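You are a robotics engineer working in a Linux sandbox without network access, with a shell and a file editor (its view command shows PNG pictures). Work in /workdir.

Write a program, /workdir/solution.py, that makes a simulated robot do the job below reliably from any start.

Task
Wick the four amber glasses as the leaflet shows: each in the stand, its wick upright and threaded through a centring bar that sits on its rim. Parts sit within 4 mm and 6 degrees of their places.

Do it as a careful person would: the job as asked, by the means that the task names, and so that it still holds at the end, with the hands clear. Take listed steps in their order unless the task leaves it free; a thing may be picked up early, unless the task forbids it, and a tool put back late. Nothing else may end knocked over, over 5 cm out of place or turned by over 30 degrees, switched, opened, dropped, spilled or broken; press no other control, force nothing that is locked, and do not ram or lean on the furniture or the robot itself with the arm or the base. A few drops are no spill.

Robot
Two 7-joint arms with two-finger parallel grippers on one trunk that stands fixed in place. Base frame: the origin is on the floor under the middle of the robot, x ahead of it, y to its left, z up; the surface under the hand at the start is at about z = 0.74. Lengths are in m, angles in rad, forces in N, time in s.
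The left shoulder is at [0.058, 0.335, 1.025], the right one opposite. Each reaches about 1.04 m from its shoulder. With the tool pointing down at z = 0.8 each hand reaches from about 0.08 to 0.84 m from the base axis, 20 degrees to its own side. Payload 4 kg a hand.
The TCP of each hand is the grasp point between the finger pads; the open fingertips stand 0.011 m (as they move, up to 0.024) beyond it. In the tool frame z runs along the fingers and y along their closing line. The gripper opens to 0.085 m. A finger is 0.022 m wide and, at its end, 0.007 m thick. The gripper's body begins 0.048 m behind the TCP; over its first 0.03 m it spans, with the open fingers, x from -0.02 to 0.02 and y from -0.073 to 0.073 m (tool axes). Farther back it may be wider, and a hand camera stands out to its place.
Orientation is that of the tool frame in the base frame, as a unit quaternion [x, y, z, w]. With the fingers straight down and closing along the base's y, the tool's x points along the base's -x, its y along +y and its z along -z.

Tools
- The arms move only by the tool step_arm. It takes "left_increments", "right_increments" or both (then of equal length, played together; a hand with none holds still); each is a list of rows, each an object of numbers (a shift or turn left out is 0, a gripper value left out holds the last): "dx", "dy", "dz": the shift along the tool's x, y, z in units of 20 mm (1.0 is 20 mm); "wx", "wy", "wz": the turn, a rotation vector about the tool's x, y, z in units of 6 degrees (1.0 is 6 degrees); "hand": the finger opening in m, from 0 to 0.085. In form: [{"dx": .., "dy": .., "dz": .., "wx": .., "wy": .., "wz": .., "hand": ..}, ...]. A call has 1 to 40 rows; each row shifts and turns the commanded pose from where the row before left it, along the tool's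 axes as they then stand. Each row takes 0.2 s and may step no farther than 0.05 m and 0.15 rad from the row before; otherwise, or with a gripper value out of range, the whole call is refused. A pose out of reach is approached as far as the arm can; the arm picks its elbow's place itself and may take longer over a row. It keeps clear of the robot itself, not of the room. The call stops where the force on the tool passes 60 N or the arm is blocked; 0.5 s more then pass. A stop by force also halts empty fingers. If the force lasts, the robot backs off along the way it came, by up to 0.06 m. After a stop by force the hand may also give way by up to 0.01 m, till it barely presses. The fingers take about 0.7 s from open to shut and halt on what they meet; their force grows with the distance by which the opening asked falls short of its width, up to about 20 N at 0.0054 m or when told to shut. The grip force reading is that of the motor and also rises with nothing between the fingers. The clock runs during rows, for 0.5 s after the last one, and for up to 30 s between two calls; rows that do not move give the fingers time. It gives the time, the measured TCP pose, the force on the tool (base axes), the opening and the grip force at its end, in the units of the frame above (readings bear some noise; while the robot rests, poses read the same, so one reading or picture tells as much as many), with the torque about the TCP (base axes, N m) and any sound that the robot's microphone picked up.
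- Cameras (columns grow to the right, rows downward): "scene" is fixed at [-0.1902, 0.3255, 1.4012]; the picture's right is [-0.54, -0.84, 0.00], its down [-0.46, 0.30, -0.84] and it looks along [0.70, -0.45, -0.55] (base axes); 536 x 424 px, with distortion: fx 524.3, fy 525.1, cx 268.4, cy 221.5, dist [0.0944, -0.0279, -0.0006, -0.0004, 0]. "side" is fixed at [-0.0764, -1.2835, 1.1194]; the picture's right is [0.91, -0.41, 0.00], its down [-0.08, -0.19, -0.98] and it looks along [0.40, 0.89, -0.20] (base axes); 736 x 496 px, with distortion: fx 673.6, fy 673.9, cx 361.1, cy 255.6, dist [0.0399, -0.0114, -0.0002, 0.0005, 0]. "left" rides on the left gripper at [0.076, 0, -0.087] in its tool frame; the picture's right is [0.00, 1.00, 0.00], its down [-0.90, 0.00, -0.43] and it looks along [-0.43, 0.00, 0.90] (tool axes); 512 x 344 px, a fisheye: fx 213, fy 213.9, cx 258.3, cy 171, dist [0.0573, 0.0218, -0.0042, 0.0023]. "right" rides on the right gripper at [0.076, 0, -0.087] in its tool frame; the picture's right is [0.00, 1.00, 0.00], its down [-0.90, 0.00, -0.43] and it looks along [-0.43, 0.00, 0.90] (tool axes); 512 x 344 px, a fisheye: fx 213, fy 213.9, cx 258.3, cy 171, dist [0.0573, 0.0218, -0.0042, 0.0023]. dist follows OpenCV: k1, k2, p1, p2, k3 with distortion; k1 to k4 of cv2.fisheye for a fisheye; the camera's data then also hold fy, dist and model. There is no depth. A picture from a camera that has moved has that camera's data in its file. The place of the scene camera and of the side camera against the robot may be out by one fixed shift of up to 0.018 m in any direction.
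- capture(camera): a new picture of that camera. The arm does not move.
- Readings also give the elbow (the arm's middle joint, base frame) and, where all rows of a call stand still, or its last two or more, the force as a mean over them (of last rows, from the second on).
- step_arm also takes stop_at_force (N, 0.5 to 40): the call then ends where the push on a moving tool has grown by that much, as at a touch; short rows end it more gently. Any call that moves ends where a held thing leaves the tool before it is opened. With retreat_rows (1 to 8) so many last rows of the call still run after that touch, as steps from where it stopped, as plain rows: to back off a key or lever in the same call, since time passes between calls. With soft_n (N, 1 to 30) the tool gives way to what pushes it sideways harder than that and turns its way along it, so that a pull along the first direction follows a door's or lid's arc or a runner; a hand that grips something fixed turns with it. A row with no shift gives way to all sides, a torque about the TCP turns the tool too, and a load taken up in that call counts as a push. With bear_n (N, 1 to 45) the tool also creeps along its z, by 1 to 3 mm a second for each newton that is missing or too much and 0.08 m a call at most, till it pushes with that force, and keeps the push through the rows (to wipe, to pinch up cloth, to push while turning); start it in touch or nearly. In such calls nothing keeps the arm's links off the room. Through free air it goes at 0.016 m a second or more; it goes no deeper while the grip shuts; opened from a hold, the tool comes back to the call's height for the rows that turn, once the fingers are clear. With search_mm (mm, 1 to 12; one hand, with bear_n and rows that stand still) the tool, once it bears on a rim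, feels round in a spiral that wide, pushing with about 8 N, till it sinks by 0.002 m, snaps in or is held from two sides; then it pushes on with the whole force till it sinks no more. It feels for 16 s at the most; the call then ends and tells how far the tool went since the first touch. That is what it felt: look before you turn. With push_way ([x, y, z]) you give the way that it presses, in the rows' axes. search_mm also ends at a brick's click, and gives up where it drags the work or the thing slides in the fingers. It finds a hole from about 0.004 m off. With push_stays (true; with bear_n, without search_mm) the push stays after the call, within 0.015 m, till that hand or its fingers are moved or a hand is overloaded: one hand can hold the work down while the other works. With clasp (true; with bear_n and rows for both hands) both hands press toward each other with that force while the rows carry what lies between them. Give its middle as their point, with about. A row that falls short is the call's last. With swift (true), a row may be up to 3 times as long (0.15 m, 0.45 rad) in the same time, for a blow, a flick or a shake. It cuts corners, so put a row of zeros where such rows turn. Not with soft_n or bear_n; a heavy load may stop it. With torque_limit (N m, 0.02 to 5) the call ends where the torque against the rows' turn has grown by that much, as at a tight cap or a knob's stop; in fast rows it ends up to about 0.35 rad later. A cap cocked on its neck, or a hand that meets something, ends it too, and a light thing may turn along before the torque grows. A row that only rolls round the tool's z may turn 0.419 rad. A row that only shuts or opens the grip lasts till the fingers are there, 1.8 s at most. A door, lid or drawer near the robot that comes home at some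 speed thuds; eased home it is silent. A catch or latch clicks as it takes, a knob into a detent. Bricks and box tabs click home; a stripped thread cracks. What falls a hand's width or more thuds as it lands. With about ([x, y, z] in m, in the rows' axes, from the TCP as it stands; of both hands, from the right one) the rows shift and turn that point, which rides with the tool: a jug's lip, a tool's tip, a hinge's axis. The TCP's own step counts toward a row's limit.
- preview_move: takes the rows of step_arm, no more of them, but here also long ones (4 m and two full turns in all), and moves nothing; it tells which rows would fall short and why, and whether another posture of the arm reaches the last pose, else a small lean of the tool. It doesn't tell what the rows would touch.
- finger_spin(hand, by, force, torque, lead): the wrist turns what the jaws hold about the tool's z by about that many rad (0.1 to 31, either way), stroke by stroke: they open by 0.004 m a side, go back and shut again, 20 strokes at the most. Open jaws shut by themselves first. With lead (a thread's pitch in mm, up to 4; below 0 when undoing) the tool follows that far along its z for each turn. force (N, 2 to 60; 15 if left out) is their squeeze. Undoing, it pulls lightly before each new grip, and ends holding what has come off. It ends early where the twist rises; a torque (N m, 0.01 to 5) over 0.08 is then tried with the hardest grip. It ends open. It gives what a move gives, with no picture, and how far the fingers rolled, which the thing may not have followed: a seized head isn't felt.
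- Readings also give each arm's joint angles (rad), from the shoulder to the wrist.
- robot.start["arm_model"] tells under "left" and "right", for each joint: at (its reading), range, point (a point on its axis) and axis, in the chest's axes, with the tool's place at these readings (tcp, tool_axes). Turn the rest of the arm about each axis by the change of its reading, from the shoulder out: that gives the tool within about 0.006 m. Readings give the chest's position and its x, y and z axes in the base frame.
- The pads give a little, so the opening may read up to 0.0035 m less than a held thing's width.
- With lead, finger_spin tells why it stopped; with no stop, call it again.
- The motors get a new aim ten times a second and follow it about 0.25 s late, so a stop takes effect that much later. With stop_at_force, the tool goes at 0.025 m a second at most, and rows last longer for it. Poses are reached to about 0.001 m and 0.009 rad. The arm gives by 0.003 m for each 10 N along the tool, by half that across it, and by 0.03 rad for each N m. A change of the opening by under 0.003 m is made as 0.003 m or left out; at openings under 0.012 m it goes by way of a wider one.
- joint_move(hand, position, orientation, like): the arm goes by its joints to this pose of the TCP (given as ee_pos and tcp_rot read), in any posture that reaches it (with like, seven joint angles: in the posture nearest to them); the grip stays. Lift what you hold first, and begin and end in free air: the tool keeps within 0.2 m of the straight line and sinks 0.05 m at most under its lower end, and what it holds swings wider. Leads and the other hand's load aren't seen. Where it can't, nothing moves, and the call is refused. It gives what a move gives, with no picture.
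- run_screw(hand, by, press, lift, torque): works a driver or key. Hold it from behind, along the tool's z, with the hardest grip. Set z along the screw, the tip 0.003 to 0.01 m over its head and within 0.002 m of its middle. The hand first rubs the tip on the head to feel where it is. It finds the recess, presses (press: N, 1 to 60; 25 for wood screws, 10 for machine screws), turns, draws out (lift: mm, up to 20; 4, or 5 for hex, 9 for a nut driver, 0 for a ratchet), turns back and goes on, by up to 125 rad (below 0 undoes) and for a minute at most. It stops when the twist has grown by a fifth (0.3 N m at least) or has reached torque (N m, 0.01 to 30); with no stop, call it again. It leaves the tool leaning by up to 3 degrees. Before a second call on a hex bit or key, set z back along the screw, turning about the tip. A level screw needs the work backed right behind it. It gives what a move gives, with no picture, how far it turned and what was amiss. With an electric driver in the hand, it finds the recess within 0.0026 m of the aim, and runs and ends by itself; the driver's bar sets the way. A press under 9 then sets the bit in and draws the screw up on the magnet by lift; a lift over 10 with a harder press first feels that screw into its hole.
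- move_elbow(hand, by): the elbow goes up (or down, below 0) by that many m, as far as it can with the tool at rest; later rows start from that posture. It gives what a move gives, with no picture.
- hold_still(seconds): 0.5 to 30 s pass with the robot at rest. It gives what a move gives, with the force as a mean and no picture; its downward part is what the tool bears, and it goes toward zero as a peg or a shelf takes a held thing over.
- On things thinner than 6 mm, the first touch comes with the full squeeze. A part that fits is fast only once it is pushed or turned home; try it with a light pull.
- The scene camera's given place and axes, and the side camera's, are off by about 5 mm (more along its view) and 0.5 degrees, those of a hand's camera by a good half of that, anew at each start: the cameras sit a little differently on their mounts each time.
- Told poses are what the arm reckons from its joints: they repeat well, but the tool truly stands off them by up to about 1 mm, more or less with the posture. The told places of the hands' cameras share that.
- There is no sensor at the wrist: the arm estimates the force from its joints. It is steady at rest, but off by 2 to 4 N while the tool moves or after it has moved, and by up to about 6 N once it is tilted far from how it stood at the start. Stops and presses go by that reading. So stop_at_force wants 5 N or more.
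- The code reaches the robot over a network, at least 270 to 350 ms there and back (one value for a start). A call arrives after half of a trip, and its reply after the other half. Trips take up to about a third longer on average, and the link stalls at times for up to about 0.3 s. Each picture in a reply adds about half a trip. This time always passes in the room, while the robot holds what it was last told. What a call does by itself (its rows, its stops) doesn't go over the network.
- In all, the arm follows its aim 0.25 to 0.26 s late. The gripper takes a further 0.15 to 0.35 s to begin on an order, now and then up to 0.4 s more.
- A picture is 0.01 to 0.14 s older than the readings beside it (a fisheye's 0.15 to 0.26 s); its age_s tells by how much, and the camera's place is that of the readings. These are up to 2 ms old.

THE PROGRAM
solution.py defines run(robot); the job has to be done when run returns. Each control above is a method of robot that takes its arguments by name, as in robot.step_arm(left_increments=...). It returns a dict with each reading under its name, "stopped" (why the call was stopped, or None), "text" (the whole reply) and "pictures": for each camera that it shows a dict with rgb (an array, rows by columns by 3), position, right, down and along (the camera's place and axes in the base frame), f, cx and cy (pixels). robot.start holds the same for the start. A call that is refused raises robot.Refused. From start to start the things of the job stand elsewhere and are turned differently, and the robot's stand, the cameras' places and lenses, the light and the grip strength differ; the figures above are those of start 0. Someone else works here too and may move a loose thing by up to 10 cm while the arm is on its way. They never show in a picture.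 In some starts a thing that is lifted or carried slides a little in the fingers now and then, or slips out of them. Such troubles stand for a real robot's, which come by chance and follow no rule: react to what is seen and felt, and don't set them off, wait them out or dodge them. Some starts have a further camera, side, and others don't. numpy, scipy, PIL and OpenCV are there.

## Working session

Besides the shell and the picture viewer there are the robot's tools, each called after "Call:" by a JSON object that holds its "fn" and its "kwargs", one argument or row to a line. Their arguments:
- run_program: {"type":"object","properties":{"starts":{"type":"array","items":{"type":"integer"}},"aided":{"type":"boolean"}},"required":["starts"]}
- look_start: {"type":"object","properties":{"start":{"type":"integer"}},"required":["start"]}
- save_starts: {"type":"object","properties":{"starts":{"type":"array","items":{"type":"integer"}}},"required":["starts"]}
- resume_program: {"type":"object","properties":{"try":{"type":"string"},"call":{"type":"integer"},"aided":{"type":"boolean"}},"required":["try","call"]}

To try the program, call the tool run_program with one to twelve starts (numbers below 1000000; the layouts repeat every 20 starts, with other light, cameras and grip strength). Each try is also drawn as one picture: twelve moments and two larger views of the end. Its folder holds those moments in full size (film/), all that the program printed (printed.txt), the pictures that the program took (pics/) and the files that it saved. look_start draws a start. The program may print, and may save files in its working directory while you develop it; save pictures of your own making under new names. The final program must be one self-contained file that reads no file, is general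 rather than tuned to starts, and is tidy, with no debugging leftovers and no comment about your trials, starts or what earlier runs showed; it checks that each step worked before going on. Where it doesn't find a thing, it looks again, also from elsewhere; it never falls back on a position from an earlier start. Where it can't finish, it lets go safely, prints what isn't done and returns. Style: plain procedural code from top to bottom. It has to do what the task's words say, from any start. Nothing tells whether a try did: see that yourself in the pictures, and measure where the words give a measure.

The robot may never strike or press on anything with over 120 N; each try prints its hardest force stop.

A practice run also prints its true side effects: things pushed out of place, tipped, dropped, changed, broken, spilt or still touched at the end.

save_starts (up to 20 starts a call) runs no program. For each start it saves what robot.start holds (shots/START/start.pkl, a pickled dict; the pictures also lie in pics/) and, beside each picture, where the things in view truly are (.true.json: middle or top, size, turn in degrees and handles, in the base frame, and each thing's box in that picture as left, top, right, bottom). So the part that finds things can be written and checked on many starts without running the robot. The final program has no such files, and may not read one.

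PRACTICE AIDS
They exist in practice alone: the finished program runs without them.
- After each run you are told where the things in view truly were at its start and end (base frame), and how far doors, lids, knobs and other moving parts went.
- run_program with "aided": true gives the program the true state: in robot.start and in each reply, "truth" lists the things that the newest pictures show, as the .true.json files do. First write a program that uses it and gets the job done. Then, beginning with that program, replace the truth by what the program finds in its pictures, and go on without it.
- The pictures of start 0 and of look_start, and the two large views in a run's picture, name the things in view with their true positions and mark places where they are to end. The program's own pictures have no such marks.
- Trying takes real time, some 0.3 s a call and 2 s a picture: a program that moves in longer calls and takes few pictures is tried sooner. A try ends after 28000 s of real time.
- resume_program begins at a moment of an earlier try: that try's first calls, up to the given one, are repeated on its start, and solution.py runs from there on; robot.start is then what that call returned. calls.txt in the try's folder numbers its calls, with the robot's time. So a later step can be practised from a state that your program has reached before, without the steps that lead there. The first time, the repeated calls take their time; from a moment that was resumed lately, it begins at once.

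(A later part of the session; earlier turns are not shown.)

Call:
{"fn": "run_program", "kwargs": {
  "starts": [178,179,182,183,187,190,192,193,194,198,199,219],
  "aided": true
}}

```text
start 178: the program ran to its end; ended at 770 s after 325 calls; force stops 0; side effects: none; picture: runs/025_start178/film.png
truly, at the start (base frame, m): amber glass middle [0.356, 0.141, 0.777], turned -37.0 degrees; long wick middle [0.503, -0.385, 0.792], turned -90.0 degrees; centring bar middle [0.246, -0.202, 0.756], turned -110.0 degrees; amber glass middle [0.287, -0.013, 0.777], turned -103.0 degrees; long wick middle [0.503, -0.46, 0.792], turned -90.0 degrees; centring bar middle [0.32, -0.546, 0.756], turned 88.0 degrees; amber glass middle [0.455, 0.058, 0.777], turned 1.0 degrees; long wick middle [0.433, -0.385, 0.792], turned -90.0 degrees; centring bar middle [0.431, -0.535, 0.756], turned 101.0 degrees; amber glass middle [0.486, 0.214, 0.777], turned 48.0 degrees; long wick middle [0.433, -0.46, 0.792], turned -90.0 degrees; centring bar middle [0.592, -0.433, 0.747], turned 102.0 degrees; pouring stand middle [0.468, -0.17, 0.763], turned -90.0 degrees; blue work board middle [0.403, -0.17, 0.744], turned -90.0 degrees; candle batch leaflet middle [0.721, -0.162, 0.873], turned -99.0 degrees
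truly, at the end (base frame, m): amber glass middle [0.467, -0.132, 0.793], turned 8.0 degrees; long wick middle [0.468, -0.132, 0.814], turned -90.0 degrees; centring bar middle [0.466, -0.054, 0.822], turned 2.0 degrees; amber glass middle [0.468, -0.287, 0.793], turned -104.0 degrees; long wick middle [0.467, -0.209, 0.814], turned -90.0 degrees; centring bar middle [0.468, -0.209, 0.822], turned -180.0 degrees; amber glass middle [0.468, -0.208, 0.793], turned 1.0 degrees; long wick middle [0.467, -0.053, 0.814], turned -73.0 degrees; centring bar middle [0.468, -0.132, 0.822], turned 0.0 degrees; amber glass middle [0.467, -0.053, 0.793], turned 50.0 degrees; long wick middle [0.469, -0.288, 0.814], turned -90.0 degrees; centring bar middle [0.469, -0.288, 0.822], turned 0.0 degrees; pouring stand middle [0.468, -0.17, 0.763], turned -90.0 degrees; blue work board middle [0.403, -0.17, 0.744], turned -90.0 degrees; candle batch leaflet middle [0.721, -0.162, 0.873], turned -99.0 degrees
Looking again: the arm fell short of its goal
Not done: nothing
VERDICT GOOD glass 0.3/0 1.0/0 1.4/0 1.0/0 | wick 1.4/0 1.0/0 1.0/0 1.0/0 | bar 1.4/0 0.2/0 1.0/0 2.2/2

start 179: the program ran to its end; ended at 824 s after 353 calls; force stops 0; side effects: none; picture: runs/025_start179/film.png
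truly, at the start (base frame, m): amber glass middle [0.539, 0.092, 0.777], turned -72.0 degrees; long wick middle [0.503, -0.385, 0.792], turned -90.0 degrees; centring bar middle [0.206, -0.343, 0.747], turned 103.0 degrees; amber glass middle [0.332, -0.162, 0.777], turned -75.0 degrees; long wick middle [0.503, -0.46, 0.792], turned -90.0 degrees; centring bar middle [0.249, -0.077, 0.756], turned 100.0 degrees; amber glass middle [0.485, 0.204, 0.777], turned -93.0 degrees; long wick middle [0.433, -0.385, 0.792], turned -90.0 degrees; centring bar middle [0.371, -0.258, 0.756], turned -157.0 degrees; amber glass middle [0.337, 0.097, 0.777], turned -158.0 degrees; long wick middle [0.433, -0.46, 0.792], turned -90.0 degrees; centring bar middle [0.26, -0.524, 0.756], turned -87.0 degrees; pouring stand middle [0.468, -0.17, 0.763], turned -90.0 degrees; candle batch leaflet middle [0.704, -0.174, 0.873], turned -87.0 degrees; blue work board middle [0.403, -0.17, 0.744], turned -90.0 degrees
truly, at the end (base frame, m): amber glass middle [0.467, -0.209, 0.793], turned -73.0 degrees; long wick middle [0.467, -0.053, 0.814], turned -113.0 degrees; centring bar middle [0.468, -0.287, 0.822], turned -180.0 degrees; amber glass middle [0.468, -0.287, 0.793], turned -75.0 degrees; long wick middle [0.468, -0.209, 0.814], turned -90.0 degrees; centring bar middle [0.468, -0.053, 0.822], turned 0.0 degrees; amber glass middle [0.468, -0.053, 0.793], turned -93.0 degrees; long wick middle [0.468, -0.132, 0.814], turned -59.0 degrees; centring bar middle [0.468, -0.131, 0.822], turned 180.0 degrees; amber glass middle [0.468, -0.131, 0.793], turned 157.0 degrees; long wick middle [0.468, -0.288, 0.814], turned -75.0 degrees; centring bar middle [0.468, -0.208, 0.822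], turned 180.0 degrees; pouring stand middle [0.468, -0.17, 0.763], turned -90.0 degrees; blue work board middle [0.403, -0.17, 0.744], turned -90.0 degrees; candle batch leaflet middle [0.704, -0.174, 0.873], turned -87.0 degrees
Looking again: stopped in row 5 (right hand): the held thing left the tool; the commanded pose is now the measured one
Looking again: stopped in row 3 (right hand): the held thing left the tool; the commanded pose is now the measured one
Not done: nothing
VERDICT GOOD glass 0.3/0 1.0/0 0.3/0 0.3/0 | wick 1.0/0 0.0/1 1.0/1 1.0/1 | bar 0.2/0 1.0/0 0.2/0 0.2/0

start 182: the program ran to its end; ended at 611 s after 260 calls; force stops 0; side effects: none; picture: runs/025_start182/film.png
truly, at the start (base frame, m): amber glass middle [0.577, 0.1, 0.777], turned 96.0 degrees; long wick middle [0.553, -0.385, 0.792], turned -90.0 degrees; centring bar middle [0.36, -0.111, 0.756], turned 167.0 degrees; amber glass middle [0.45, 0.229, 0.777], turned -169.0 degrees; long wick middle [0.553, -0.46, 0.792], turned -90.0 degrees; centring bar middle [0.619, -0.504, 0.752], turned -55.0 degrees; amber glass middle [0.421, -0.011, 0.777], turned 93.0 degrees; long wick middle [0.483, -0.385, 0.792], turned -90.0 degrees; centring bar middle [0.342, -0.5, 0.756], turned 98.0 degrees; amber glass middle [0.384, 0.069, 0.777], turned 5.0 degrees; long wick middle [0.483, -0.46, 0.792], turned -90.0 degrees; centring bar middle [0.423, -0.489, 0.756], turned -92.0 degrees; pouring stand middle [0.518, -0.17, 0.763], turned -90.0 degrees; blue work board middle [0.453, -0.17, 0.744], turned -90.0 degrees; candle batch leaflet middle [0.776, -0.149, 0.873], turned -95.0 degrees
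truly, at the end (base frame, m): amber glass middle [0.519, -0.13, 0.793], turned 95.0 degrees; long wick middle [0.518, -0.053, 0.814], turned -90.0 degrees; centring bar middle [0.518, -0.053, 0.822], turned 180.0 degrees; amber glass middle [0.518, -0.054, 0.793], turned 146.0 degrees; long wick middle [0.518, -0.287, 0.814], turned -90.0 degrees; centring bar middle [0.518, -0.287, 0.822], turned -180.0 degrees; amber glass middle [0.518, -0.287, 0.793], turned 93.0 degrees; long wick middle [0.518, -0.131, 0.814], turned -116.0 degrees; centring bar middle [0.518, -0.209, 0.822], turned 0.0 degrees; amber glass middle [0.518, -0.21, 0.793], turned 5.0 degrees; long wick middle [0.518, -0.209, 0.814], turned -90.0 degrees; centring bar middle [0.518, -0.13, 0.822], turned 0.0 degrees; pouring stand middle [0.518, -0.17, 0.763], turned -90.0 degrees; blue work board middle [0.453, -0.17, 0.744], turned -90.0 degrees; candle batch leaflet middle [0.776, -0.149, 0.873], turned -95.0 degrees
Not done: nothing
VERDICT GOOD glass 0.3/0 1.0/0 1.4/0 1.0/0 | wick 0.0/0 0.0/0 0.0/0 0.0/0 | bar 0.2/0 0.2/0 1.0/0 0.2/0

start 183: the program ran to its end; ended at 790 s after 337 calls; force stops 0; side effects: none; picture: runs/025_start183/film.png
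truly, at the start (base frame, m): amber glass middle [0.472, 0.213, 0.777], turned 51.0 degrees; long wick middle [0.603, -0.385, 0.792], turned -90.0 degrees; centring bar middle [0.42, -0.261, 0.756], turned -54.0 degrees; amber glass middle [0.415, 0.118, 0.777], turned 76.0 degrees; long wick middle [0.603, -0.46, 0.792], turned -90.0 degrees; centring bar middle [0.382, -0.145, 0.756], turned 93.0 degrees; amber glass middle [0.464, -0.143, 0.777], turned 131.0 degrees; long wick middle [0.533, -0.385, 0.792], turned -90.0 degrees; centring bar middle [0.399, -0.542, 0.756], turned -80.0 degrees; amber glass middle [0.418, -0.042, 0.777], turned -133.0 degrees; long wick middle [0.533, -0.46, 0.792], turned -90.0 degrees; centring bar middle [0.67, -0.491, 0.752], turned 135.0 degrees; pouring stand middle [0.568, -0.17, 0.763], turned -90.0 degrees; blue work board middle [0.503, -0.17, 0.744], turned -90.0 degrees; candle batch leaflet middle [0.824, -0.206, 0.873], turned -93.0 degrees
truly, at the end (base frame, m): amber glass middle [0.569, -0.052, 0.793], turned 51.0 degrees; long wick middle [0.568, -0.131, 0.814], turned -60.0 degrees; centring bar middle [0.568, -0.288, 0.822], turned 0.0 degrees; amber glass middle [0.568, -0.131, 0.793], turned 121.0 degrees; long wick middle [0.568, -0.208, 0.814], turned -65.0 degrees; centring bar middle [0.568, -0.052, 0.822], turned 0.0 degrees; amber glass middle [0.568, -0.287, 0.793], turned 132.0 degrees; long wick middle [0.568, -0.052, 0.814], turned -90.0 degrees; centring bar middle [0.568, -0.131, 0.822], turned 180.0 degrees; amber glass middle [0.568, -0.209, 0.793], turned -133.0 degrees; long wick middle [0.569, -0.287, 0.814], turned -105.0 degrees; centring bar middle [0.569, -0.208, 0.822], turned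 180.0 degrees; pouring stand middle [0.568, -0.17, 0.763], turned -90.0 degrees; blue work board middle [0.503, -0.17, 0.744], turned -90.0 degrees; candle batch leaflet middle [0.824, -0.206, 0.873], turned -93.0 degrees
Looking again: the bar did not go down to its place
Not done: nothing
VERDICT GOOD glass 0.3/0 0.3/0 0.3/0 1.4/0 | wick 1.0/0 1.0/1 0.0/0 1.0/0 | bar 1.0/0 1.4/0 0.2/0 1.0/0

start 187: the program ran to its end; ended at 622 s after 264 calls; force stops 0; side effects: none; picture: runs/025_start187/film.png
truly, at the start (base frame, m): amber glass middle [0.374, 0.109, 0.777], turned -110.0 degrees; long wick middle [0.503, -0.385, 0.792], turned -90.0 degrees; centring bar middle [0.262, -0.347, 0.756], turned -39.0 degrees; amber glass middle [0.575, 0.142, 0.774], turned 81.0 degrees; long wick middle [0.503, -0.46, 0.792], turned -90.0 degrees; centring bar middle [0.246, -0.165, 0.756], turned -72.0 degrees; amber glass middle [0.487, 0.177, 0.777], turned 15.0 degrees; long wick middle [0.433, -0.385, 0.792], turned -90.0 degrees; centring bar middle [0.367, -0.451, 0.756], turned -145.0 degrees; amber glass middle [0.343, -0.087, 0.777], turned -15.0 degrees; long wick middle [0.433, -0.46, 0.792], turned -90.0 degrees; centring bar middle [0.367, -0.538, 0.756], turned 37.0 degrees; pouring stand middle [0.468, -0.17, 0.763], turned -90.0 degrees; blue work board middle [0.403, -0.17, 0.744], turned -90.0 degrees; candle batch leaflet middle [0.699, -0.235, 0.873], turned -91.0 degrees
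truly, at the end (base frame, m): amber glass middle [0.468, -0.209, 0.793], turned -110.0 degrees; long wick middle [0.469, -0.13, 0.814], turned -90.0 degrees; centring bar middle [0.469, -0.288, 0.822], turned 1.0 degrees; amber glass middle [0.466, -0.052, 0.793], turned 61.0 degrees; long wick middle [0.468, -0.209, 0.814], turned -46.0 degrees; centring bar middle [0.465, -0.053, 0.822], turned 0.0 degrees; amber glass middle [0.469, -0.131, 0.793], turned -30.0 degrees; long wick middle [0.466, -0.053, 0.814], turned -90.0 degrees; centring bar middle [0.47, -0.13, 0.822], turned 0.0 degrees; amber glass middle [0.469, -0.287, 0.793], turned -15.0 degrees; long wick middle [0.468, -0.288, 0.814], turned -89.0 degrees; centring bar middle [0.469, -0.208, 0.822], turned 0.0 degrees; pouring stand middle [0.468, -0.17, 0.763], turned -90.0 degrees; blue work board middle [0.403, -0.17, 0.744], turned -90.0 degrees; candle batch leaflet middle [0.699, -0.235, 0.873], turned -91.0 degrees
Not done: nothing
VERDICT GOOD glass 1.0/0 0.3/0 1.0/0 2.3/0 | wick 1.0/2 0.0/2 1.4/1 2.0/1 | bar 1.4/1 1.4/0 2.2/0 3.0/0

start 190: the program ran to its end; ended at 1020 s after 428 calls; force stops 0; side effects: none; picture: runs/025_start190/film.png
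truly, at the start (base frame, m): amber glass middle [0.358, -0.141, 0.777], turned 94.0 degrees; long wick middle [0.503, -0.385, 0.792], turned -90.0 degrees; centring bar middle [0.319, -0.282, 0.756], turned 137.0 degrees; amber glass middle [0.512, 0.073, 0.777], turned -168.0 degrees; long wick middle [0.503, -0.46, 0.792], turned -90.0 degrees; centring bar middle [0.568, -0.459, 0.752], turned 46.0 degrees; amber glass middle [0.322, -0.03, 0.777], turned -121.0 degrees; long wick middle [0.433, -0.385, 0.792], turned -90.0 degrees; centring bar middle [0.262, -0.301, 0.756], turned -104.0 degrees; amber glass middle [0.444, 0.194, 0.777], turned 76.0 degrees; long wick middle [0.433, -0.46, 0.792], turned -90.0 degrees; centring bar middle [0.283, -0.175, 0.756], turned -67.0 degrees; pouring stand middle [0.468, -0.17, 0.763], turned -90.0 degrees; candle batch leaflet middle [0.705, -0.195, 0.873], turned -85.0 degrees; blue work board middle [0.403, -0.17, 0.744], turned -90.0 degrees
truly, at the end (base frame, m): amber glass middle [0.468, -0.287, 0.793], turned 90.0 degrees; long wick middle [0.468, -0.054, 0.814], turned -90.0 degrees; centring bar middle [0.467, -0.132, 0.822], turned 0.0 degrees; amber glass middle [0.467, -0.131, 0.793], turned -123.0 degrees; long wick middle [0.468, -0.287, 0.814], turned -75.0 degrees; centring bar middle [0.469, -0.209, 0.822], turned 0.0 degrees; amber glass middle [0.468, -0.209, 0.793], turned -126.0 degrees; long wick middle [0.467, -0.131, 0.814], turned -104.0 degrees; centring bar middle [0.468, -0.287, 0.822], turned 0.0 degrees; amber glass middle [0.469, -0.054, 0.793], turned 16.0 degrees; long wick middle [0.469, -0.209, 0.814], turned -90.0 degrees; centring bar middle [0.468, -0.053, 0.822], turned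 180.0 degrees; pouring stand middle [0.468, -0.17, 0.763], turned -90.0 degrees; blue work board middle [0.403, -0.17, 0.744], turned -90.0 degrees; candle batch leaflet middle [0.705, -0.195, 0.873], turned -85.0 degrees
Looking again: a glass is not where it was seen
Looking again: stopped in row 5 (right hand): the held thing left the tool; the commanded pose is now the measured one
Looking again: stopped in row 5 (right hand): the held thing left the tool; the commanded pose is now the measured one
Looking again: stopped in row 7 (right hand): the held thing left the tool; the commanded pose is now the measured one
Not done: nothing
VERDICT GOOD glass 0.3/0 0.3/0 1.0/0 1.4/0 | wick 0.0/0 1.0/0 1.0/0 1.0/1 | bar 0.2/0 1.0/0 1.4/0 0.2/0

start 192: the program ran to its end; ended at 904 s after 392 calls; force stops 0; side effects: none; picture: runs/025_start192/film.png
truly, at the start (base frame, m): amber glass middle [0.328, 0.127, 0.777], turned -71.0 degrees; long wick middle [0.553, -0.335, 0.792], turned -90.0 degrees; centring bar middle [0.396, -0.023, 0.756], turned -52.0 degrees; amber glass middle [0.302, -0.03, 0.777], turned -171.0 degrees; long wick middle [0.553, -0.41, 0.792], turned -90.0 degrees; centring bar middle [0.389, -0.409, 0.756], turned -24.0 degrees; amber glass middle [0.498, 0.277, 0.777], turned -80.0 degrees; long wick middle [0.483, -0.335, 0.792], turned -90.0 degrees; centring bar middle [0.606, -0.348, 0.756], turned 97.0 degrees; amber glass middle [0.529, 0.11, 0.777], turned -90.0 degrees; long wick middle [0.483, -0.41, 0.792], turned -90.0 degrees; centring bar middle [0.313, -0.472, 0.756], turned -58.0 degrees; pouring stand middle [0.518, -0.12, 0.763], turned -90.0 degrees; blue work board middle [0.453, -0.12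, 0.744], turned -90.0 degrees; candle batch leaflet middle [0.768, -0.14, 0.873], turned -78.0 degrees
truly, at the end (base frame, m): amber glass middle [0.518, -0.082, 0.793], turned -116.0 degrees; long wick middle [0.518, -0.004, 0.814], turned -90.0 degrees; centring bar middle [0.517, -0.005, 0.822], turned 0.0 degrees; amber glass middle [0.518, -0.237, 0.793], turned -171.0 degrees; long wick middle [0.518, -0.237, 0.814], turned -91.0 degrees; centring bar middle [0.519, -0.236, 0.822], turned 0.0 degrees; amber glass middle [0.518, -0.005, 0.793], turned -95.0 degrees; long wick middle [0.518, -0.081, 0.814], turned -90.0 degrees; centring bar middle [0.517, -0.081, 0.822], turned -179.0 degrees; amber glass middle [0.517, -0.159, 0.793], turned -90.0 degrees; long wick middle [0.517, -0.159, 0.814], turned -75.0 degrees; centring bar middle [0.517, -0.16, 0.822], turned 0.0 degrees; pouring stand middle [0.518, -0.12, 0.763], turned -90.0 degrees; blue work board middle [0.453, -0.12, 0.744], turned -90.0 degrees; candle batch leaflet middle [0.768, -0.14, 0.873], turned -78.0 degrees
Looking again: stopped in row 5 (right hand): the held thing left the tool; the commanded pose is now the measured one
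Looking again: stopped in row 7 (right hand): the held thing left the tool; the commanded pose is now the measured one
Looking again: stopped in row 13 (right hand): the held thing left the tool; the commanded pose is now the measured one
Not done: nothing
VERDICT GOOD glass 0.3/0 1.0/0 1.0/0 2.0/0 | wick 0.0/0 1.0/0 0.0/1 1.0/0 | bar 1.4/0 1.4/0 1.0/1 2.2/0

start 193: the program ran to its end; ended at 761 s after 301 calls; force stops 0; side effects: none; picture: runs/025_start193/film.png
truly, at the start (base frame, m): amber glass middle [0.492, 0.242, 0.774], turned -158.0 degrees; long wick middle [0.603, -0.385, 0.792], turned -90.0 degrees; centring bar middle [0.446, -0.511, 0.756], turned -167.0 degrees; amber glass middle [0.396, 0.041, 0.777], turned -4.0 degrees; long wick middle [0.603, -0.46, 0.792], turned -90.0 degrees; centring bar middle [0.353, -0.097, 0.753], turned 154.0 degrees; amber glass middle [0.558, 0.139, 0.777], turned 75.0 degrees; long wick middle [0.533, -0.385, 0.792], turned -90.0 degrees; centring bar middle [0.447, -0.455, 0.756], turned -44.0 degrees; amber glass middle [0.443, -0.042, 0.777], turned -33.0 degrees; long wick middle [0.533, -0.46, 0.792], turned -90.0 degrees; centring bar middle [0.653, -0.474, 0.756], turned -47.0 degrees; pouring stand middle [0.568, -0.17, 0.763], turned -90.0 degrees; blue work board middle [0.503, -0.17, 0.744], turned -90.0 degrees; candle batch leaflet middle [0.802, -0.204, 0.873], turned -92.0 degrees
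truly, at the end (base frame, m): amber glass middle [0.567, -0.052, 0.793], turned -114.0 degrees; long wick middle [0.567, -0.052, 0.814], turned -90.0 degrees; centring bar middle [0.569, -0.21, 0.822], turned -180.0 degrees; amber glass middle [0.568, -0.209, 0.793], turned -4.0 degrees; long wick middle [0.568, -0.209, 0.814], turned -90.0 degrees; centring bar middle [0.567, -0.052, 0.822], turned -179.0 degrees; amber glass middle [0.567, -0.131, 0.793], turned 30.0 degrees; long wick middle [0.568, -0.131, 0.814], turned -59.0 degrees; centring bar middle [0.567, -0.131, 0.822], turned 0.0 degrees; amber glass middle [0.568, -0.287, 0.793], turned -63.0 degrees; long wick middle [0.567, -0.287, 0.814], turned -90.0 degrees; centring bar middle [0.567, -0.287, 0.822], turned 0.0 degrees; pouring stand middle [0.568, -0.17, 0.763], turned -90.0 degrees; blue work board middle [0.503, -0.17, 0.744], turned -90.0 degrees; candle batch leaflet middle [0.802, -0.204, 0.873], turned -92.0 degrees
Looking again: a glass is not where it was seen
Not done: nothing
VERDICT GOOD glass 0.3/0 0.3/0 1.0/0 1.4/0 | wick 1.0/0 0.0/0 0.0/0 1.4/1 | bar 1.0/0 1.4/0 1.0/0 1.4/1

start 194: the program ran to its end; ended at 727 s after 294 calls; force stops 0; side effects: none; picture: runs/025_start194/film.png
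truly, at the start (base frame, m): amber glass middle [0.382, -0.221, 0.777], turned -11.0 degrees; long wick middle [0.553, -0.385, 0.792], turned -90.0 degrees; centring bar middle [0.597, -0.339, 0.756], turned 87.0 degrees; amber glass middle [0.595, 0.144, 0.777], turned 130.0 degrees; long wick middle [0.553, -0.46, 0.792], turned -90.0 degrees; centring bar middle [0.334, -0.099, 0.756], turned 10.0 degrees; amber glass middle [0.42, 0.202, 0.777], turned 165.0 degrees; long wick middle [0.483, -0.385, 0.792], turned -90.0 degrees; centring bar middle [0.615, -0.509, 0.752], turned -41.0 degrees; amber glass middle [0.379, -0.035, 0.777], turned 46.0 degrees; long wick middle [0.483, -0.46, 0.792], turned -90.0 degrees; centring bar middle [0.531, -0.535, 0.756], turned -66.0 degrees; pouring stand middle [0.518, -0.17, 0.763], turned -90.0 degrees; blue work board middle [0.453, -0.17, 0.744], turned -90.0 degrees; candle batch leaflet middle [0.764, -0.154, 0.873], turned -97.0 degrees
truly, at the end (base frame, m): amber glass middle [0.519, -0.287, 0.793], turned -11.0 degrees; long wick middle [0.519, -0.132, 0.814], turned -61.0 degrees; centring bar middle [0.519, -0.132, 0.822], turned 179.0 degrees; amber glass middle [0.517, -0.053, 0.793], turned 160.0 degrees; long wick middle [0.519, -0.287, 0.814], turned -90.0 degrees; centring bar middle [0.517, -0.053, 0.822], turned -180.0 degrees; amber glass middle [0.518, -0.131, 0.793], turned 133.0 degrees; long wick middle [0.518, -0.053, 0.814], turned -90.0 degrees; centring bar middle [0.518, -0.288, 0.822], turned -180.0 degrees; amber glass middle [0.518, -0.209, 0.793], turned 46.0 degrees; long wick middle [0.517, -0.209, 0.814], turned -90.0 degrees; centring bar middle [0.518, -0.209, 0.822],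 turned 0.0 degrees; pouring stand middle [0.518, -0.17, 0.763], turned -90.0 degrees; blue work board middle [0.453, -0.17, 0.744], turned -90.0 degrees; candle batch leaflet middle [0.764, -0.154, 0.873], turned -97.0 degrees
Looking again: a glass is not where it was seen
Not done: nothing
VERDICT GOOD glass 1.0/0 0.3/0 0.3/0 1.0/0 | wick 1.0/0 1.0/1 1.4/0 0.0/0 | bar 1.0/0 0.2/0 1.4/0 1.0/0

start 198: the program ran to its end; ended at 776 s after 308 calls; force stops 0; side effects: none; picture: runs/025_start198/film.png
truly, at the start (base frame, m): amber glass middle [0.356, 0.141, 0.777], turned -37.0 degrees; long wick middle [0.503, -0.385, 0.792], turned -90.0 degrees; centring bar middle [0.246, -0.202, 0.756], turned -110.0 degrees; amber glass middle [0.287, -0.013, 0.777], turned -103.0 degrees; long wick middle [0.503, -0.46, 0.792], turned -90.0 degrees; centring bar middle [0.32, -0.546, 0.756], turned 88.0 degrees; amber glass middle [0.455, 0.058, 0.777], turned 1.0 degrees; long wick middle [0.433, -0.385, 0.792], turned -90.0 degrees; centring bar middle [0.431, -0.535, 0.756], turned 101.0 degrees; amber glass middle [0.486, 0.214, 0.777], turned 48.0 degrees; long wick middle [0.433, -0.46, 0.792], turned -90.0 degrees; centring bar middle [0.592, -0.433, 0.747], turned 102.0 degrees; pouring stand middle [0.468, -0.17, 0.763], turned -90.0 degrees; candle batch leaflet middle [0.721, -0.162, 0.873], turned -99.0 degrees; blue work board middle [0.403, -0.17, 0.744], turned -90.0 degrees
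truly, at the end (base frame, m): amber glass middle [0.468, -0.131, 0.793], turned -82.0 degrees; long wick middle [0.468, -0.13, 0.814], turned -90.0 degrees; centring bar middle [0.468, -0.053, 0.822], turned -180.0 degrees; amber glass middle [0.469, -0.287, 0.793], turned -128.0 degrees; long wick middle [0.468, -0.288, 0.814], turned -74.0 degrees; centring bar middle [0.468, -0.209, 0.822], turned -180.0 degrees; amber glass middle [0.468, -0.209, 0.793], turned 2.0 degrees; long wick middle [0.468, -0.053, 0.814], turned -90.0 degrees; centring bar middle [0.467, -0.13, 0.822], turned -180.0 degrees; amber glass middle [0.467, -0.053, 0.793], turned 47.0 degrees; long wick middle [0.468, -0.209, 0.814], turned -90.0 degrees; centring bar middle [0.468, -0.288, 0.822], turned 1.0 degrees; pouring stand middle [0.468, -0.17, 0.763], turned -90.0 degrees; blue work board middle [0.403, -0.17, 0.744], turned -90.0 degrees; candle batch leaflet middle [0.721, -0.162, 0.873], turned -99.0 degrees
Looking again: a glass is not where it was seen
Not done: nothing
VERDICT GOOD glass 1.0/0 0.3/0 0.3/0 1.0/0 | wick 1.0/0 0.0/1 1.0/1 0.0/0 | bar 1.0/1 0.2/0 1.4/0 0.2/0

start 199: the program ran to its end; ended at 649 s after 274 calls; force stops 0; side effects: none; picture: runs/025_start199/film.png
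truly, at the start (base frame, m): amber glass middle [0.539, 0.092, 0.777], turned -72.0 degrees; long wick middle [0.503, -0.385, 0.792], turned -90.0 degrees; centring bar middle [0.206, -0.343, 0.747], turned 103.0 degrees; amber glass middle [0.332, -0.162, 0.777], turned -75.0 degrees; long wick middle [0.503, -0.46, 0.792], turned -90.0 degrees; centring bar middle [0.249, -0.077, 0.756], turned 100.0 degrees; amber glass middle [0.485, 0.204, 0.777], turned -93.0 degrees; long wick middle [0.433, -0.385, 0.792], turned -90.0 degrees; centring bar middle [0.371, -0.258, 0.756], turned -157.0 degrees; amber glass middle [0.337, 0.097, 0.777], turned -158.0 degrees; long wick middle [0.433, -0.46, 0.792], turned -90.0 degrees; centring bar middle [0.26, -0.524, 0.756], turned -87.0 degrees; pouring stand middle [0.468, -0.17, 0.763], turned -90.0 degrees; candle batch leaflet middle [0.704, -0.174, 0.873], turned -87.0 degrees; blue work board middle [0.403, -0.17, 0.744], turned -90.0 degrees
truly, at the end (base frame, m): amber glass middle [0.467, -0.209, 0.793], turned -73.0 degrees; long wick middle [0.468, -0.053, 0.814], turned -90.0 degrees; centring bar middle [0.47, -0.288, 0.822], turned -180.0 degrees; amber glass middle [0.469, -0.287, 0.793], turned -75.0 degrees; long wick middle [0.468, -0.208, 0.814], turned -90.0 degrees; centring bar middle [0.469, -0.13, 0.822], turned -180.0 degrees; amber glass middle [0.468, -0.052, 0.793], turned -138.0 degrees; long wick middle [0.468, -0.131, 0.814], turned -90.0 degrees; centring bar middle [0.469, -0.052, 0.822], turned -180.0 degrees; amber glass middle [0.469, -0.13, 0.793], turned 157.0 degrees; long wick middle [0.469, -0.287, 0.814], turned -75.0 degrees; centring bar middle [0.468, -0.209, 0.822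], turned 180.0 degrees; pouring stand middle [0.468, -0.17, 0.763], turned -90.0 degrees; blue work board middle [0.403, -0.17, 0.744], turned -90.0 degrees; candle batch leaflet middle [0.704, -0.174, 0.873], turned -87.0 degrees
Not done: nothing
VERDICT GOOD glass 1.0/0 1.0/0 1.4/0 1.0/0 | wick 1.0/1 1.0/1 0.0/0 0.0/0 | bar 2.2/0 0.2/0 1.4/0 1.4/0

start 219: the program ran to its end; ended at 765 s after 314 calls; force stops 0; side effects: none; picture: runs/025_start219/film.png
truly, at the start (base frame, m): amber glass middle [0.539, 0.092, 0.777], turned -72.0 degrees; long wick middle [0.503, -0.385, 0.792], turned -90.0 degrees; centring bar middle [0.206, -0.343, 0.747], turned 103.0 degrees; amber glass middle [0.332, -0.162, 0.777], turned -75.0 degrees; long wick middle [0.503, -0.46, 0.792], turned -90.0 degrees; centring bar middle [0.249, -0.077, 0.756], turned 100.0 degrees; amber glass middle [0.485, 0.204, 0.777], turned -93.0 degrees; long wick middle [0.433, -0.385, 0.792], turned -90.0 degrees; centring bar middle [0.371, -0.258, 0.756], turned -157.0 degrees; amber glass middle [0.337, 0.097, 0.777], turned -158.0 degrees; long wick middle [0.433, -0.46, 0.792], turned -90.0 degrees; centring bar middle [0.26, -0.524, 0.756], turned -87.0 degrees; pouring stand middle [0.468, -0.17, 0.763], turned -90.0 degrees; candle batch leaflet middle [0.704, -0.174, 0.873], turned -87.0 degrees; blue work board middle [0.403, -0.17, 0.744], turned -90.0 degrees
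truly, at the end (base frame, m): amber glass middle [0.467, -0.209, 0.793], turned -72.0 degrees; long wick middle [0.468, -0.052, 0.814], turned -90.0 degrees; centring bar middle [0.468, -0.287, 0.822], turned -180.0 degrees; amber glass middle [0.469, -0.287, 0.793], turned -75.0 degrees; long wick middle [0.468, -0.286, 0.814], turned -90.0 degrees; centring bar middle [0.468, -0.052, 0.822], turned -1.0 degrees; amber glass middle [0.467, -0.052, 0.793], turned -139.0 degrees; long wick middle [0.468, -0.132, 0.814], turned -85.0 degrees; centring bar middle [0.468, -0.131, 0.822], turned 0.0 degrees; amber glass middle [0.468, -0.131, 0.793], turned 157.0 degrees; long wick middle [0.468, -0.209, 0.814], turned -90.0 degrees; centring bar middle [0.468, -0.209, 0.822], turned 180.0 degrees; pouring stand middle [0.468, -0.17, 0.763], turned -90.0 degrees; blue work board middle [0.403, -0.17, 0.744], turned -90.0 degrees; candle batch leaflet middle [0.704, -0.174, 0.873], turned -87.0 degrees
Looking again: the fingers did not close on the bar
Not done: nothing
VERDICT GOOD glass 1.0/0 1.0/0 0.3/0 1.4/0 | wick 1.0/1 0.0/0 1.0/0 1.0/1 | bar 0.2/0 0.2/0 0.2/0 1.0/0
```

```bash
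cd /workdir; for r in 178 183 219; do echo "== $r"; grep -v "settle\|find \|pic " runs/025_start$r/dev_log.txt | grep -B12 -m1 TROUBLE | cut -c1-210; done
```

```text
== 178
   m240 3 (0.4569 -0.4678 0.7719 yaw-170 lean24) err  w 0.0703 F [0.8, 0.9, 1.4] q [-0.6  1.1 -0.8  1.5  0.8  1.4 -0.2] t579 
FILL bar 0 bar (0.4461 -0.4698 0.7578 t105 h100) cpu 79
   m241 3 (0.4575 -0.4681 0.7956 yaw-170 lean24) err [ 0.6 -0.3 -0.3] w 0.0703 F [1.5, 1.1, -0.5] q [-0.6  1.  -0.8  1.5  0.7  1.4 -0.2] t582 
   m242 7 (0.4456 -0.4692 0.8383 yaw-170 lean0) err [-0.5  0.6  0.5] w 0.0851 F [0.8, 1.1, 0.0] q [-1.   0.8 -1.   1.9  0.8  0.9 -0.2] t584 
   m244 14 (0.4468 -0.4698 0.8385 yaw-260 lean0) err [ 0.7 -0.   0.7] w 0.0851 F [0.6, -0.2, 0.0] q [-0.8  0.6 -0.6  1.9  0.5  0.8 -1.5] t588 
  CLOSE bar 0.67 0.83 (0.4492 -0.4697 0.7566 t90 h100)
  PLAN 3.59 (0.4409 -0.4711 0.7705 yaw-170 lean25) 0.064
   m246 17 (0.4406 -0.4717 0.7940 yaw-170 lean25) err [-0.3 -0.6 -0.5] w 0.0785 F [0.1, 1.1, 0.1] q [-0.7  0.6 -0.2  2.3  1.2 -0.2 -0.5] t594 
   m247 7 (0.4401 -0.4707 0.7703 yaw-170 lean25) err [-0.8  0.4 -0.2] w 0.0785 F [1.8, 0.5, 1.3] q [-0.6  0.6 -0.   2.3  1.  -0.3 -0.3] t596 
   m248 3 (0.4403 -0.4707 0.7708 yaw-170 lean25) err  w 0.064 F [1.1, 0.5, 0.2] q [-0.6  0.6 -0.   2.3  1.  -0.3 -0.3] t599 
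   m249 7 (0.4402 -0.4714 0.8988 yaw-170 lean25) err [-0.1 -0.7 -0. ] w 0.064 F [0.1, 0.2, -0.8] q [-0.4  0.3  0.2  2.2  2.3 -0.5 -1.6] t602 
   m250 23 (0.4670 -0.3174 0.8983 yaw-260 lean59) err [ -2.6 -15.4  -0.5] w 0.064 F [0.7, 0.6, -0.1] q [ 0.1  1.1  1.1  1.8  1.9 -2.  -3.1] t607 {'right hand out of reach, approached as far as the arm can': 'ro
TROUBLE the arm fell short of its goal
== 183
   m195 7 (0.4196 -0.2608 0.7798 yaw-54 lean0) err [-0.3 -0.3 -0.6] w 0.0304 F [-1.1, 1.1, -0.8] q [-0.3  0.8 -0.8  2.1  0.9  0.7  1.2] t468 
   m196 3 (0.4197 -0.2609 0.7800 yaw-54 lean0) err  w 0.016 F [-2.9, 0.4, -0.7] q [-0.3  0.8 -0.8  2.1  0.9  0.7  1.2] t470 
   m197 7 (0.4204 -0.2596 0.9159 yaw-54 lean0) err [ 0.7  1.3 -0.1] w 0.016 F [-1.9, -0.3, -1.4] q [-0.6  0.5 -1.1  1.9  0.6  1.   1.4] t472 
   m198 9 (0.5680 -0.1315 0.9154 yaw0 lean0) err [-0.4 -0.1 -0.6] w 0.016 F [-1.7, -0.5, 2.4] q [-0.1  0.9 -1.1  1.3  0.8  1.4  2.2] t475 
      stand 0.45 (0.5714 -0.1695 0.7627 t0 h90)
  HELD bar 0.50 slid [-0.1 -0.   0.3] [-0.   2.8 -0. ] (0.5677 -0.1313 0.8916 t3 h-0) 0.50 0.19 0.20 0.09 0.15 0.34 0.42 0.24 0.23 0.14
   m200 4 (0.5661 -0.1312 0.8899 yaw0 lean3) err [ 0.2 -0.2  1.1] w 0.016 F [-0.5, 0.3, -1.0] q [-0.2  0.9 -1.1  1.4  0.9  1.3  2.1] t478 
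   m201 13 (0.5670 -0.1311 0.8502 yaw0 lean3) err [-0.1  0.3  7.8] w 0.016 F [-1.4, 1.9, 1.3] q [-0.1  1.  -1.1  1.5  0.9  1.2  2.1] t481 {'stopped': 'stopped in row 13 (right hand): the force on the tool chang
   m202 3 (0.5673 -0.1311 0.8501 yaw0 lean3) err [0.2 0.3 7.7] w 0.016 F [-2.5, 2.0, -0.1] q [-0.1  1.  -1.1  1.4  0.9  1.2  2.1] t483 {'stopped': 'stopped in row 3 (right hand): the force on the tool changed b
   m203 4 (0.5672 -0.1307 0.8498 yaw-0 lean3) err [ 0.1  0.7 10.4] w 0.016 F [-2.0, 2.0, -0.1] q [-0.1  1.  -1.1  1.4  0.9  1.2  2.1] t484 {'stopped': 'stopped in row 3 (right hand): the force on the tool chang
   m204 4 (0.5670 -0.1304 0.8496 yaw0 lean3) err [-0.1  1.  13.2] w 0.016 F [-0.5, 1.3, -0.5] q [-0.1  1.  -1.1  1.5  0.9  1.2  2.1] t486 {'stopped': 'stopped in row 3 (right hand): the force on the tool change
  DOWN [-0.1  1.   4.2] (0.5681 -0.1300 0.8258 t0 h-0)
TROUBLE the bar did not go down to its place
== 219
  INSPECT glass 2 0.54 (0.4680 -0.1310 0.7927 t1 h0) off [-0.4 -0.1  0.2] t0.8 h179.9 ok
  INSPECT bar 2 0.66 (0.4679 -0.1315 0.8229 t3 h-180) off [-0.1  0.5  1. ] t2.8 h-0.0 ok
  INSPECT wick 2 0.55 (0.4683 -0.1303 0.8137 t3 h-180) off [-0.5 -0.7 -0. ] t2.9 h0.0 ok
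      stand 0.74 (0.4680 -0.1700 0.7629 t0 h90)
FILL bar 1 bar (0.2605 -0.5235 0.7572 t5 h89) cpu 72
   m207 21 (0.2749 -0.5375 0.8352 yaw-181 lean15) err [-0.8  0.1  0.7] w 0.0853 F [1.9, -1.1, 0.7] q [-1.   0.5 -0.4  2.   0.2  0.9  0.5] t526 
   m209 14 (0.2761 -0.5374 0.8353 yaw-271 lean15) err [0.4 0.2 0.8] w 0.0853 F [0.9, -2.2, 1.1] q [-0.7  0.5  0.1  2.  -0.   0.9 -0.8] t530 
  CLOSE bar 0.78 0.82 (0.2600 -0.5242 0.7566 t0 h93)
  PLAN 1.05 (0.2602 -0.5282 0.7781 yaw-267 lean12) 0.016
   m211 5 (0.2605 -0.5286 0.8101 yaw-267 lean12) err [ 0.3 -0.4  0. ] w 0.0303 F [0.2, -1.4, 3.0] q [-0.9  0.5 -0.   2.2 -0.2  0.6 -0.5] t533 
   m212 9 (0.2603 -0.5282 0.7778 yaw-267 lean12) err [ 0.1  0.  -0.3] w 0.0303 F [1.1, 0.9, 1.6] q [-0.9  0.6 -0.   2.2 -0.2  0.5 -0.4] t536 
   m213 3 (0.2603 -0.5280 0.7778 yaw-267 lean12) err  w 0.0085 F [0.1, 0.8, 0.7] q [-0.9  0.6 -0.   2.2 -0.2  0.5 -0.4] t538 
TROUBLE the fingers did not close on the bar
```

```bash
cd /workdir; for r in 190 193 194 198; do echo "== $r"; grep "FILL\|CLOSE\|TROUBLE\|SURVEY glass" runs/025_start$r/dev_log.txt | grep -B2 -A4 -m1 "TROUBLE a glass" | cut -c1-120; done; echo; grep "CAL\|INSPECT.* 3 \|HELD\|DOWN" runs/025_start187/dev_log.txt | cut -c1-150 | grep "CAL\|INSPECT\|-0.05"
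```

```text
== 190
FILL glass 0 glass (0.3577 -0.1410 0.7758 t1 h-0) cpu 12
  CLOSE glass 0.00 0.06 (0.3621 -0.1394 0.7822 t2 h0)
TROUBLE a glass is not where it was seen
SURVEY glass (0.5122 0.0728 0.7754 t0 h0) None False
SURVEY glass (0.4442 0.1950 0.7757 t2 h0) None False
SURVEY glass (0.3846 -0.2087 0.7761 t1 h-0) None False
SURVEY glass (0.3222 -0.0296 0.7767 t1 h-0) None False
== 193
FILL glass 0 glass (0.4421 -0.0435 0.7769 t4 h-0) cpu 105
  CLOSE glass 0.11 0.14 (0.4468 -0.0648 0.7855 t55 h-60)
TROUBLE a glass is not where it was seen
SURVEY glass (0.4908 0.2411 0.7738 t26 h120) None False
SURVEY glass (0.3954 0.0385 0.7769 t4 h60) None False
SURVEY glass (0.5569 0.1384 0.7767 t2 h-60) None False
SURVEY glass (0.4629 -0.1067 0.7767 t4 h120) None False
== 194
FILL glass 2 glass (0.4191 0.2026 0.7765 t1 h0) cpu 24
  CLOSE glass 0.02 0.09 (0.4203 0.1993 0.7816 t25 h-120)
TROUBLE a glass is not where it was seen
SURVEY glass (0.5189 -0.2870 0.7928 t1 h-0) 0 True
SURVEY glass (0.5183 -0.2091 0.7929 t1 h-0) 1 True
SURVEY glass (0.5952 0.1442 0.7771 t1 h-0) None False
SURVEY glass (0.3669 0.1910 0.7764 t1 h-0) None False
== 198
FILL glass 0 glass (0.2854 -0.0126 0.7755 t1 h0) cpu 99
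  CLOSE glass 0.04 0.13 (0.2896 -0.0274 0.7843 t53 h-60)
TROUBLE a glass is not where it was seen
SURVEY glass (0.2792 -0.0891 0.7766 t1 h-0) None False
SURVEY glass (0.4541 0.0577 0.7763 t2 h-0) None False
SURVEY glass (0.4854 0.2143 0.7763 t0 h60) None False
SURVEY glass (0.3542 0.1419 0.7749 t3 h0) None False

CAL 0.75 (0.4684 -0.1696 0.7630 t0 h90) [ 0.7  0.2 -2.3] [ 0.1  2.6 -6.1]
  HELD glass 0.57 slid [-1.8  0.3 -0.2] [ 0.   1.1 -0. ] (0.4688 -0.0530 0.8326 t1 h-15) 0.57 0.36 0.32 0.15 0.65 0.61 0.54 0.28 0.21 0.12
  DOWN [0.4 0.1 1.7] (0.4685 -0.0526 0.7942 t1 h-15)
  INSPECT glass 3 0.74 (0.4662 -0.0516 0.7932 t1 h0) off [ 1.8 -1.1  0.8] t0.9 h179.8 ok
  INSPECT bar 3 0.10 None 
  INSPECT wick 3 0.17 None 
  HELD wick 0.77 slid [ 0.   1.2 -0.4] [-0.3  0.5  0. ] (0.4691 -0.0516 0.8881 t1 h-90) 0.77 0.62 0.50 0.23 0.21 0.22 0.58 0.80 0.73 0.29
  DOWN [0.6 0.  2.1] (0.4677 -0.0519 0.8159 t0 h-90)
  INSPECT glass 3 0.76 (0.4670 -0.0519 0.7928 t1 h-0) off [ 1.  -0.7  0.3] t1.2 h179.8 ok
  INSPECT bar 3 0.09 None 
  INSPECT wick 3 0.83 (0.4674 -0.0531 0.8137 t0 h-180) off [ 0.1  0.8 -0.1] t0.3 h0.0 ok
  HELD bar 0.56 slid [-0.7  0.  -0.7] [-0.   0.6 -0. ] (0.4686 -0.0526 0.8929 t0 h0) 0.56 0.59 0.58 0.53 0.33 0.49 0.58 0.51 0.26 0.21
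  DOWN [-1.4 -0.1  0.5] (0.4661 -0.0524 0.8225 t0 h0)
  INSPECT glass 3 0.59 (0.4664 -0.0514 0.7935 t1 h0) off [ 1.6 -1.3  1. ] t0.9 h179.8 ok
  INSPECT bar 3 0.65 (0.4655 -0.0524 0.8231 t0 h180) off [1.7 0.4 1.1] t0.2 h-0.6 ok
  INSPECT wick 3 0.74 (0.4665 -0.0527 0.8138 t1 h-180) off [0.7 0.7 0. ] t0.6 h0.0 ok
  INSPECT glass 3 0.58 (0.4671 -0.0519 0.7934 t1 h-0) off [ 0.9 -0.8  1. ] t1.0 h179.8 ok
  INSPECT bar 3 0.64 (0.4656 -0.0529 0.8225 t1 h-180) off [1.9 0.6 0.6] t0.9 h-0.1 ok
  INSPECT wick 3 0.74 (0.4668 -0.0529 0.8140 t1 h-180) off [0.7 0.6 0.3] t0.5 h0.0 ok
```

```bash
cd /workdir; grep "SURVEY bar\|TROUBLE" runs/025_start219/dev_log.txt | cut -c1-100; for r in 193 198; do echo == $r; awk '/^FILL/{exit} {print}' runs/025_start$r/dev_log.txt | grep "find \|SURVEY" | cut -c1-90 | awk '{print}' | head -70 | grep -c "find wick"; awk '/^FILL/{exit} {print}' runs/025_start$r/dev_log.txt | grep "SURVEY wick\|find wick\|find bar\|find glass" | cut -c1-80 | head -24; done; grep -h END runs/025_*/dev_log.txt | tr '\n' ' '; cat dev/p1_vision.py dev/p2_motion.py | grep -v '#DBG' | awk 'length>120' | wc -l
```

```text
SURVEY bar (0.2605 -0.5235 0.7572 t5 h89) None False
SURVEY bar (0.3709 -0.2573 0.7574 t1 h23) None False
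SURVEY bar (0.2485 -0.0774 0.7585 t6 h102) None False
SURVEY bar (0.2061 -0.3422 0.7505 t180 h105) None False
TROUBLE the fingers did not close on the bar
SURVEY bar (0.4682 -0.1317 0.8224 t1 h-179) 2 True
SURVEY bar (0.4682 -0.0523 0.8221 t1 h179) 3 True
SURVEY bar (0.3431 -0.4938 0.7566 t2 h112) None False
SURVEY bar (0.2061 -0.3431 0.7507 t175 h106) None False
== 193
54
      find glass 0.92 0.47 (0.5574 0.1396 0.7755 t3 h0)
      find glass 0.88 0.59 (0.4907 0.2418 0.7728 t24 h175)
      find glass 0.87 0.46 (0.3944 0.0400 0.7755 t3 h-180)
      find glass 0.87 0.45 (0.4421 -0.0435 0.7769 t4 h-0)
      find bar 0.99 0.75 (0.6532 -0.4742 0.7564 t1 h133)
      find bar 0.95 0.68 (0.3542 -0.0996 0.7542 t10 h155)
      find bar 0.93 0.71 (0.4472 -0.4561 0.7570 t1 h136)
      find bar 0.90 0.69 (0.4475 -0.5113 0.7590 t2 h14)
      find wick 0.77 0.45 (0.5346 -0.3865 0.7924 t1 h0)
      find wick 0.76 0.42 (0.5350 -0.4582 0.7922 t4 h-0)
      find wick 0.74 0.51 (0.6043 -0.3839 0.7922 t3 h-0)
      find wick 0.71 0.53 (0.6045 -0.4628 0.7922 t3 h0)
      find wick 0.66 0.06 (0.3442 0.0842 0.7528 t84 h104)
      find wick 0.62 0.56 (0.6009 -0.4563 0.7922 t6 h0)
      find wick 0.62 0.10 (0.3773 0.0205 0.7918 t1 h0)
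      find wick 0.60 0.32 (0.6087 -0.4942 0.7560 t93 h90)
      find wick 0.60 0.30 (0.6093 -0.4201 0.7586 t85 h93)
      find wick 0.55 0.07 (0.3557 0.0276 0.7520 t94 h-100)
      find wick 0.54 0.23 (0.3348 -0.1064 0.7567 t82 h149)
      find wick 0.48 0.20 (0.3652 0.0549 0.7917 t1 h-0)
      find wick 0.46 0.28 (0.3336 -0.0767 0.7555 t82 h162)
      find wick 0.45 0.22 (0.5470 -0.4906 0.7564 t95 h116)
      find wick 0.45 0.14 (0.6824 -0.5337 0.7578 t99 h-135)
      find wick 0.43 0.12 (0.4563 0.2599 0.7572 t100 h-86)
== 198
54
      find glass 0.89 0.53 (0.4849 0.2149 0.7754 t1 h0)
      find glass 0.87 0.50 (0.3543 0.1415 0.7752 t1 h0)
      find glass 0.87 0.57 (0.4537 0.0587 0.7754 t2 h0)
      find glass 0.86 0.52 (0.2854 -0.0126 0.7755 t1 h0)
      find bar 0.98 0.66 (0.2466 -0.2025 0.7567 t4 h67)
      find bar 0.97 0.71 (0.3208 -0.5458 0.7573 t6 h85)
      find bar 0.97 0.77 (0.4313 -0.5351 0.7559 t1 h101)
      find bar 0.82 0.70 (0.5922 -0.4334 0.7462 t177 h103)
      find wick 0.79 0.60 (0.4333 -0.3857 0.7922 t1 h-0)
      find wick 0.77 0.56 (0.5037 -0.3856 0.7925 t1 h0)
      find wick 0.75 0.44 (0.5035 -0.4599 0.7917 t0 h0)
      find wick 0.73 0.51 (0.4336 -0.4603 0.7925 t0 h0)
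      find wick 0.62 0.13 (0.2475 0.0004 0.7523 t97 h-76)
      find wick 0.61 0.18 (0.2628 -0.0223 0.7922 t10 h-0)
      find wick 0.57 0.16 (0.2732 -0.0329 0.7918 t0 h-0)
      find wick 0.55 0.10 (0.2048 -0.0504 0.7553 t98 h13)
      find wick 0.52 0.10 (0.2176 -0.0298 0.7595 t96 h-12)
      find wick 0.50 0.18 (0.1964 -0.4260 0.7483 t93 h-5)
      find wick 0.49 0.14 (0.2146 0.0037 0.7512 t93 h23)
      find wick 0.49 0.17 (0.2032 -0.3639 0.7548 t98 h-8)
      find wick 0.49 0.14 (0.2515 0.0255 0.7915 t2 h-0)
      find wick 0.49 0.12 (0.2433 -0.1461 0.7573 t87 h122)
      find wick 0.49 0.13 (0.2361 -0.1885 0.7539 t95 h57)
      find wick 0.48 0.15 (0.2367 -0.1682 0.7533 t85 h-14)
END cpu 97 END cpu 110 END cpu 79 END cpu 107 END cpu 86 END cpu 167 END cpu 131 END cpu 282 END cpu 104 END cpu 196 END cpu 85 END cpu 98 19
```

```bash
cd /workdir/dev; for f in p1_vision.py p2_motion.py; do grep -n -v '#DBG' $f | awk -v f=$f '{l=$0; sub(/^[0-9]+:/,"",l); if (length(l)>120) print f": "$0}'; done; python -m pyflakes --version 2>&1 | head -1; python -m pycodestyle --version 2>&1 | head -1
```

```text
p1_vision.py: 118:        return np.vstack([spread(footprint(kind, z, grow), 80)[0] for z, grow in ((-0.014, 0), (0.014, 0), (0.014, -0.02))])
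p1_vision.py: 208:    thin = np.maximum(ramp(np.abs(warmth), 5, 12), ramp(np.abs(light), 6, 16) * (1 - cv2.dilate(board, np.ones((9, 9)))))
p1_vision.py: 224:    return (inner - outer) @ {"warm": (4, 0, -4), "dark": (-3, -3, -3), "pink": (3.5, -7, 3.5), "blue": (-6, -1, 3)}[cue]
p1_vision.py: 292:    clear = np.minimum(*(sample(view["clear"], spots, cv2.INTER_NEAREST) for spots in (uv, found))) > norm(placed, axis=1)
p1_vision.py: 334:    """Rough poses, with the foot over the origin, in which a thing may rest on a floor at this height; a wick at these leans."""
p1_vision.py: 388:        plain.append((eye[2] > 0.7 * norm(eye)) * (1 - 2 * ramp(np.abs(np.diff(light, 2)).mean() / light.mean(), 0.02, 0.05)))
p1_vision.py: 395:    return np.mean(sample(view["clear"], project(view, points), cv2.INTER_NEAREST) > norm(points - view["pose"][:3, 3], axis=1))
p1_vision.py: 404:        return sound * ramp(max(sample(view["evidence"][kind], project(view, skin)).mean() for view in views), 0.15, 0.35)
p1_vision.py: 438:        pose, match, _ = fit(kind, views, guess, slack, (11, 7, 5, 4, 3, 2, 1.5)[kind == "wick" or (kind == "glass" and not fits):])
p1_vision.py: 441:        if (len(fits) == 6 and max(entry[1] for entry in fits) > 0.5) if kind == "bar" else (match > 0.5 and tilt(pose) < 5):
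p2_motion.py: 51:    skins = [carry(thing["pose"], surface(thing["kind"])) for thing in things_of(world, "stand", *PARTS) if thing is not but]
p2_motion.py: 80:    corners = [(x, side * y, z) for box in boxes for x in box[:, 0] for y in box[:, 1] for z in box[:, 2] for side in (1, -1)]
p2_motion.py: 408:        + [(height, spin(), 0.004, 0.003, (45, 65, 90, 115), 0.5 + 15 * abs(height)) for height in (-0.02, 0, 0.018, 0.035)],
p2_motion.py: 508:        if kind == "bar" and wick["sits"] and wick["pocket"] == thing["pocket"]:  # it stands up straight once it is free
p2_motion.py: 519:    slides = [(0, z) for z in (0, 0.007, 0.014, 0.021)] + [(x, 0.002) for x in (-0.012, -0.007, -0.0035, 0.0035, 0.007, 0.012)]
p2_motion.py: 581:    inside = [thing for above in PARTS[PARTS.index(kind):] for thing in things_of(world, above) if thing["pocket"] == pocket]
p2_motion.py: 583:                     if gap("glass", seat(world, "glass", pocket), carry(thing["pose"], surface(thing["kind"]))).min() < 0.003]
p2_motion.py: 601:    return kind, pocket, min(parts, key=lambda part: plan(world, part, pocket)[0] + 5 * apart(part["pose"], places[pocket]))
p2_motion.py: 667:    world = {"readings": robot.start, "mount": np.eye(4), "calibrated": False, "things": [], "phantoms": [], "held": None}
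python3.13: No module named pyflakes
python3.13: No module named pycodestyle
```

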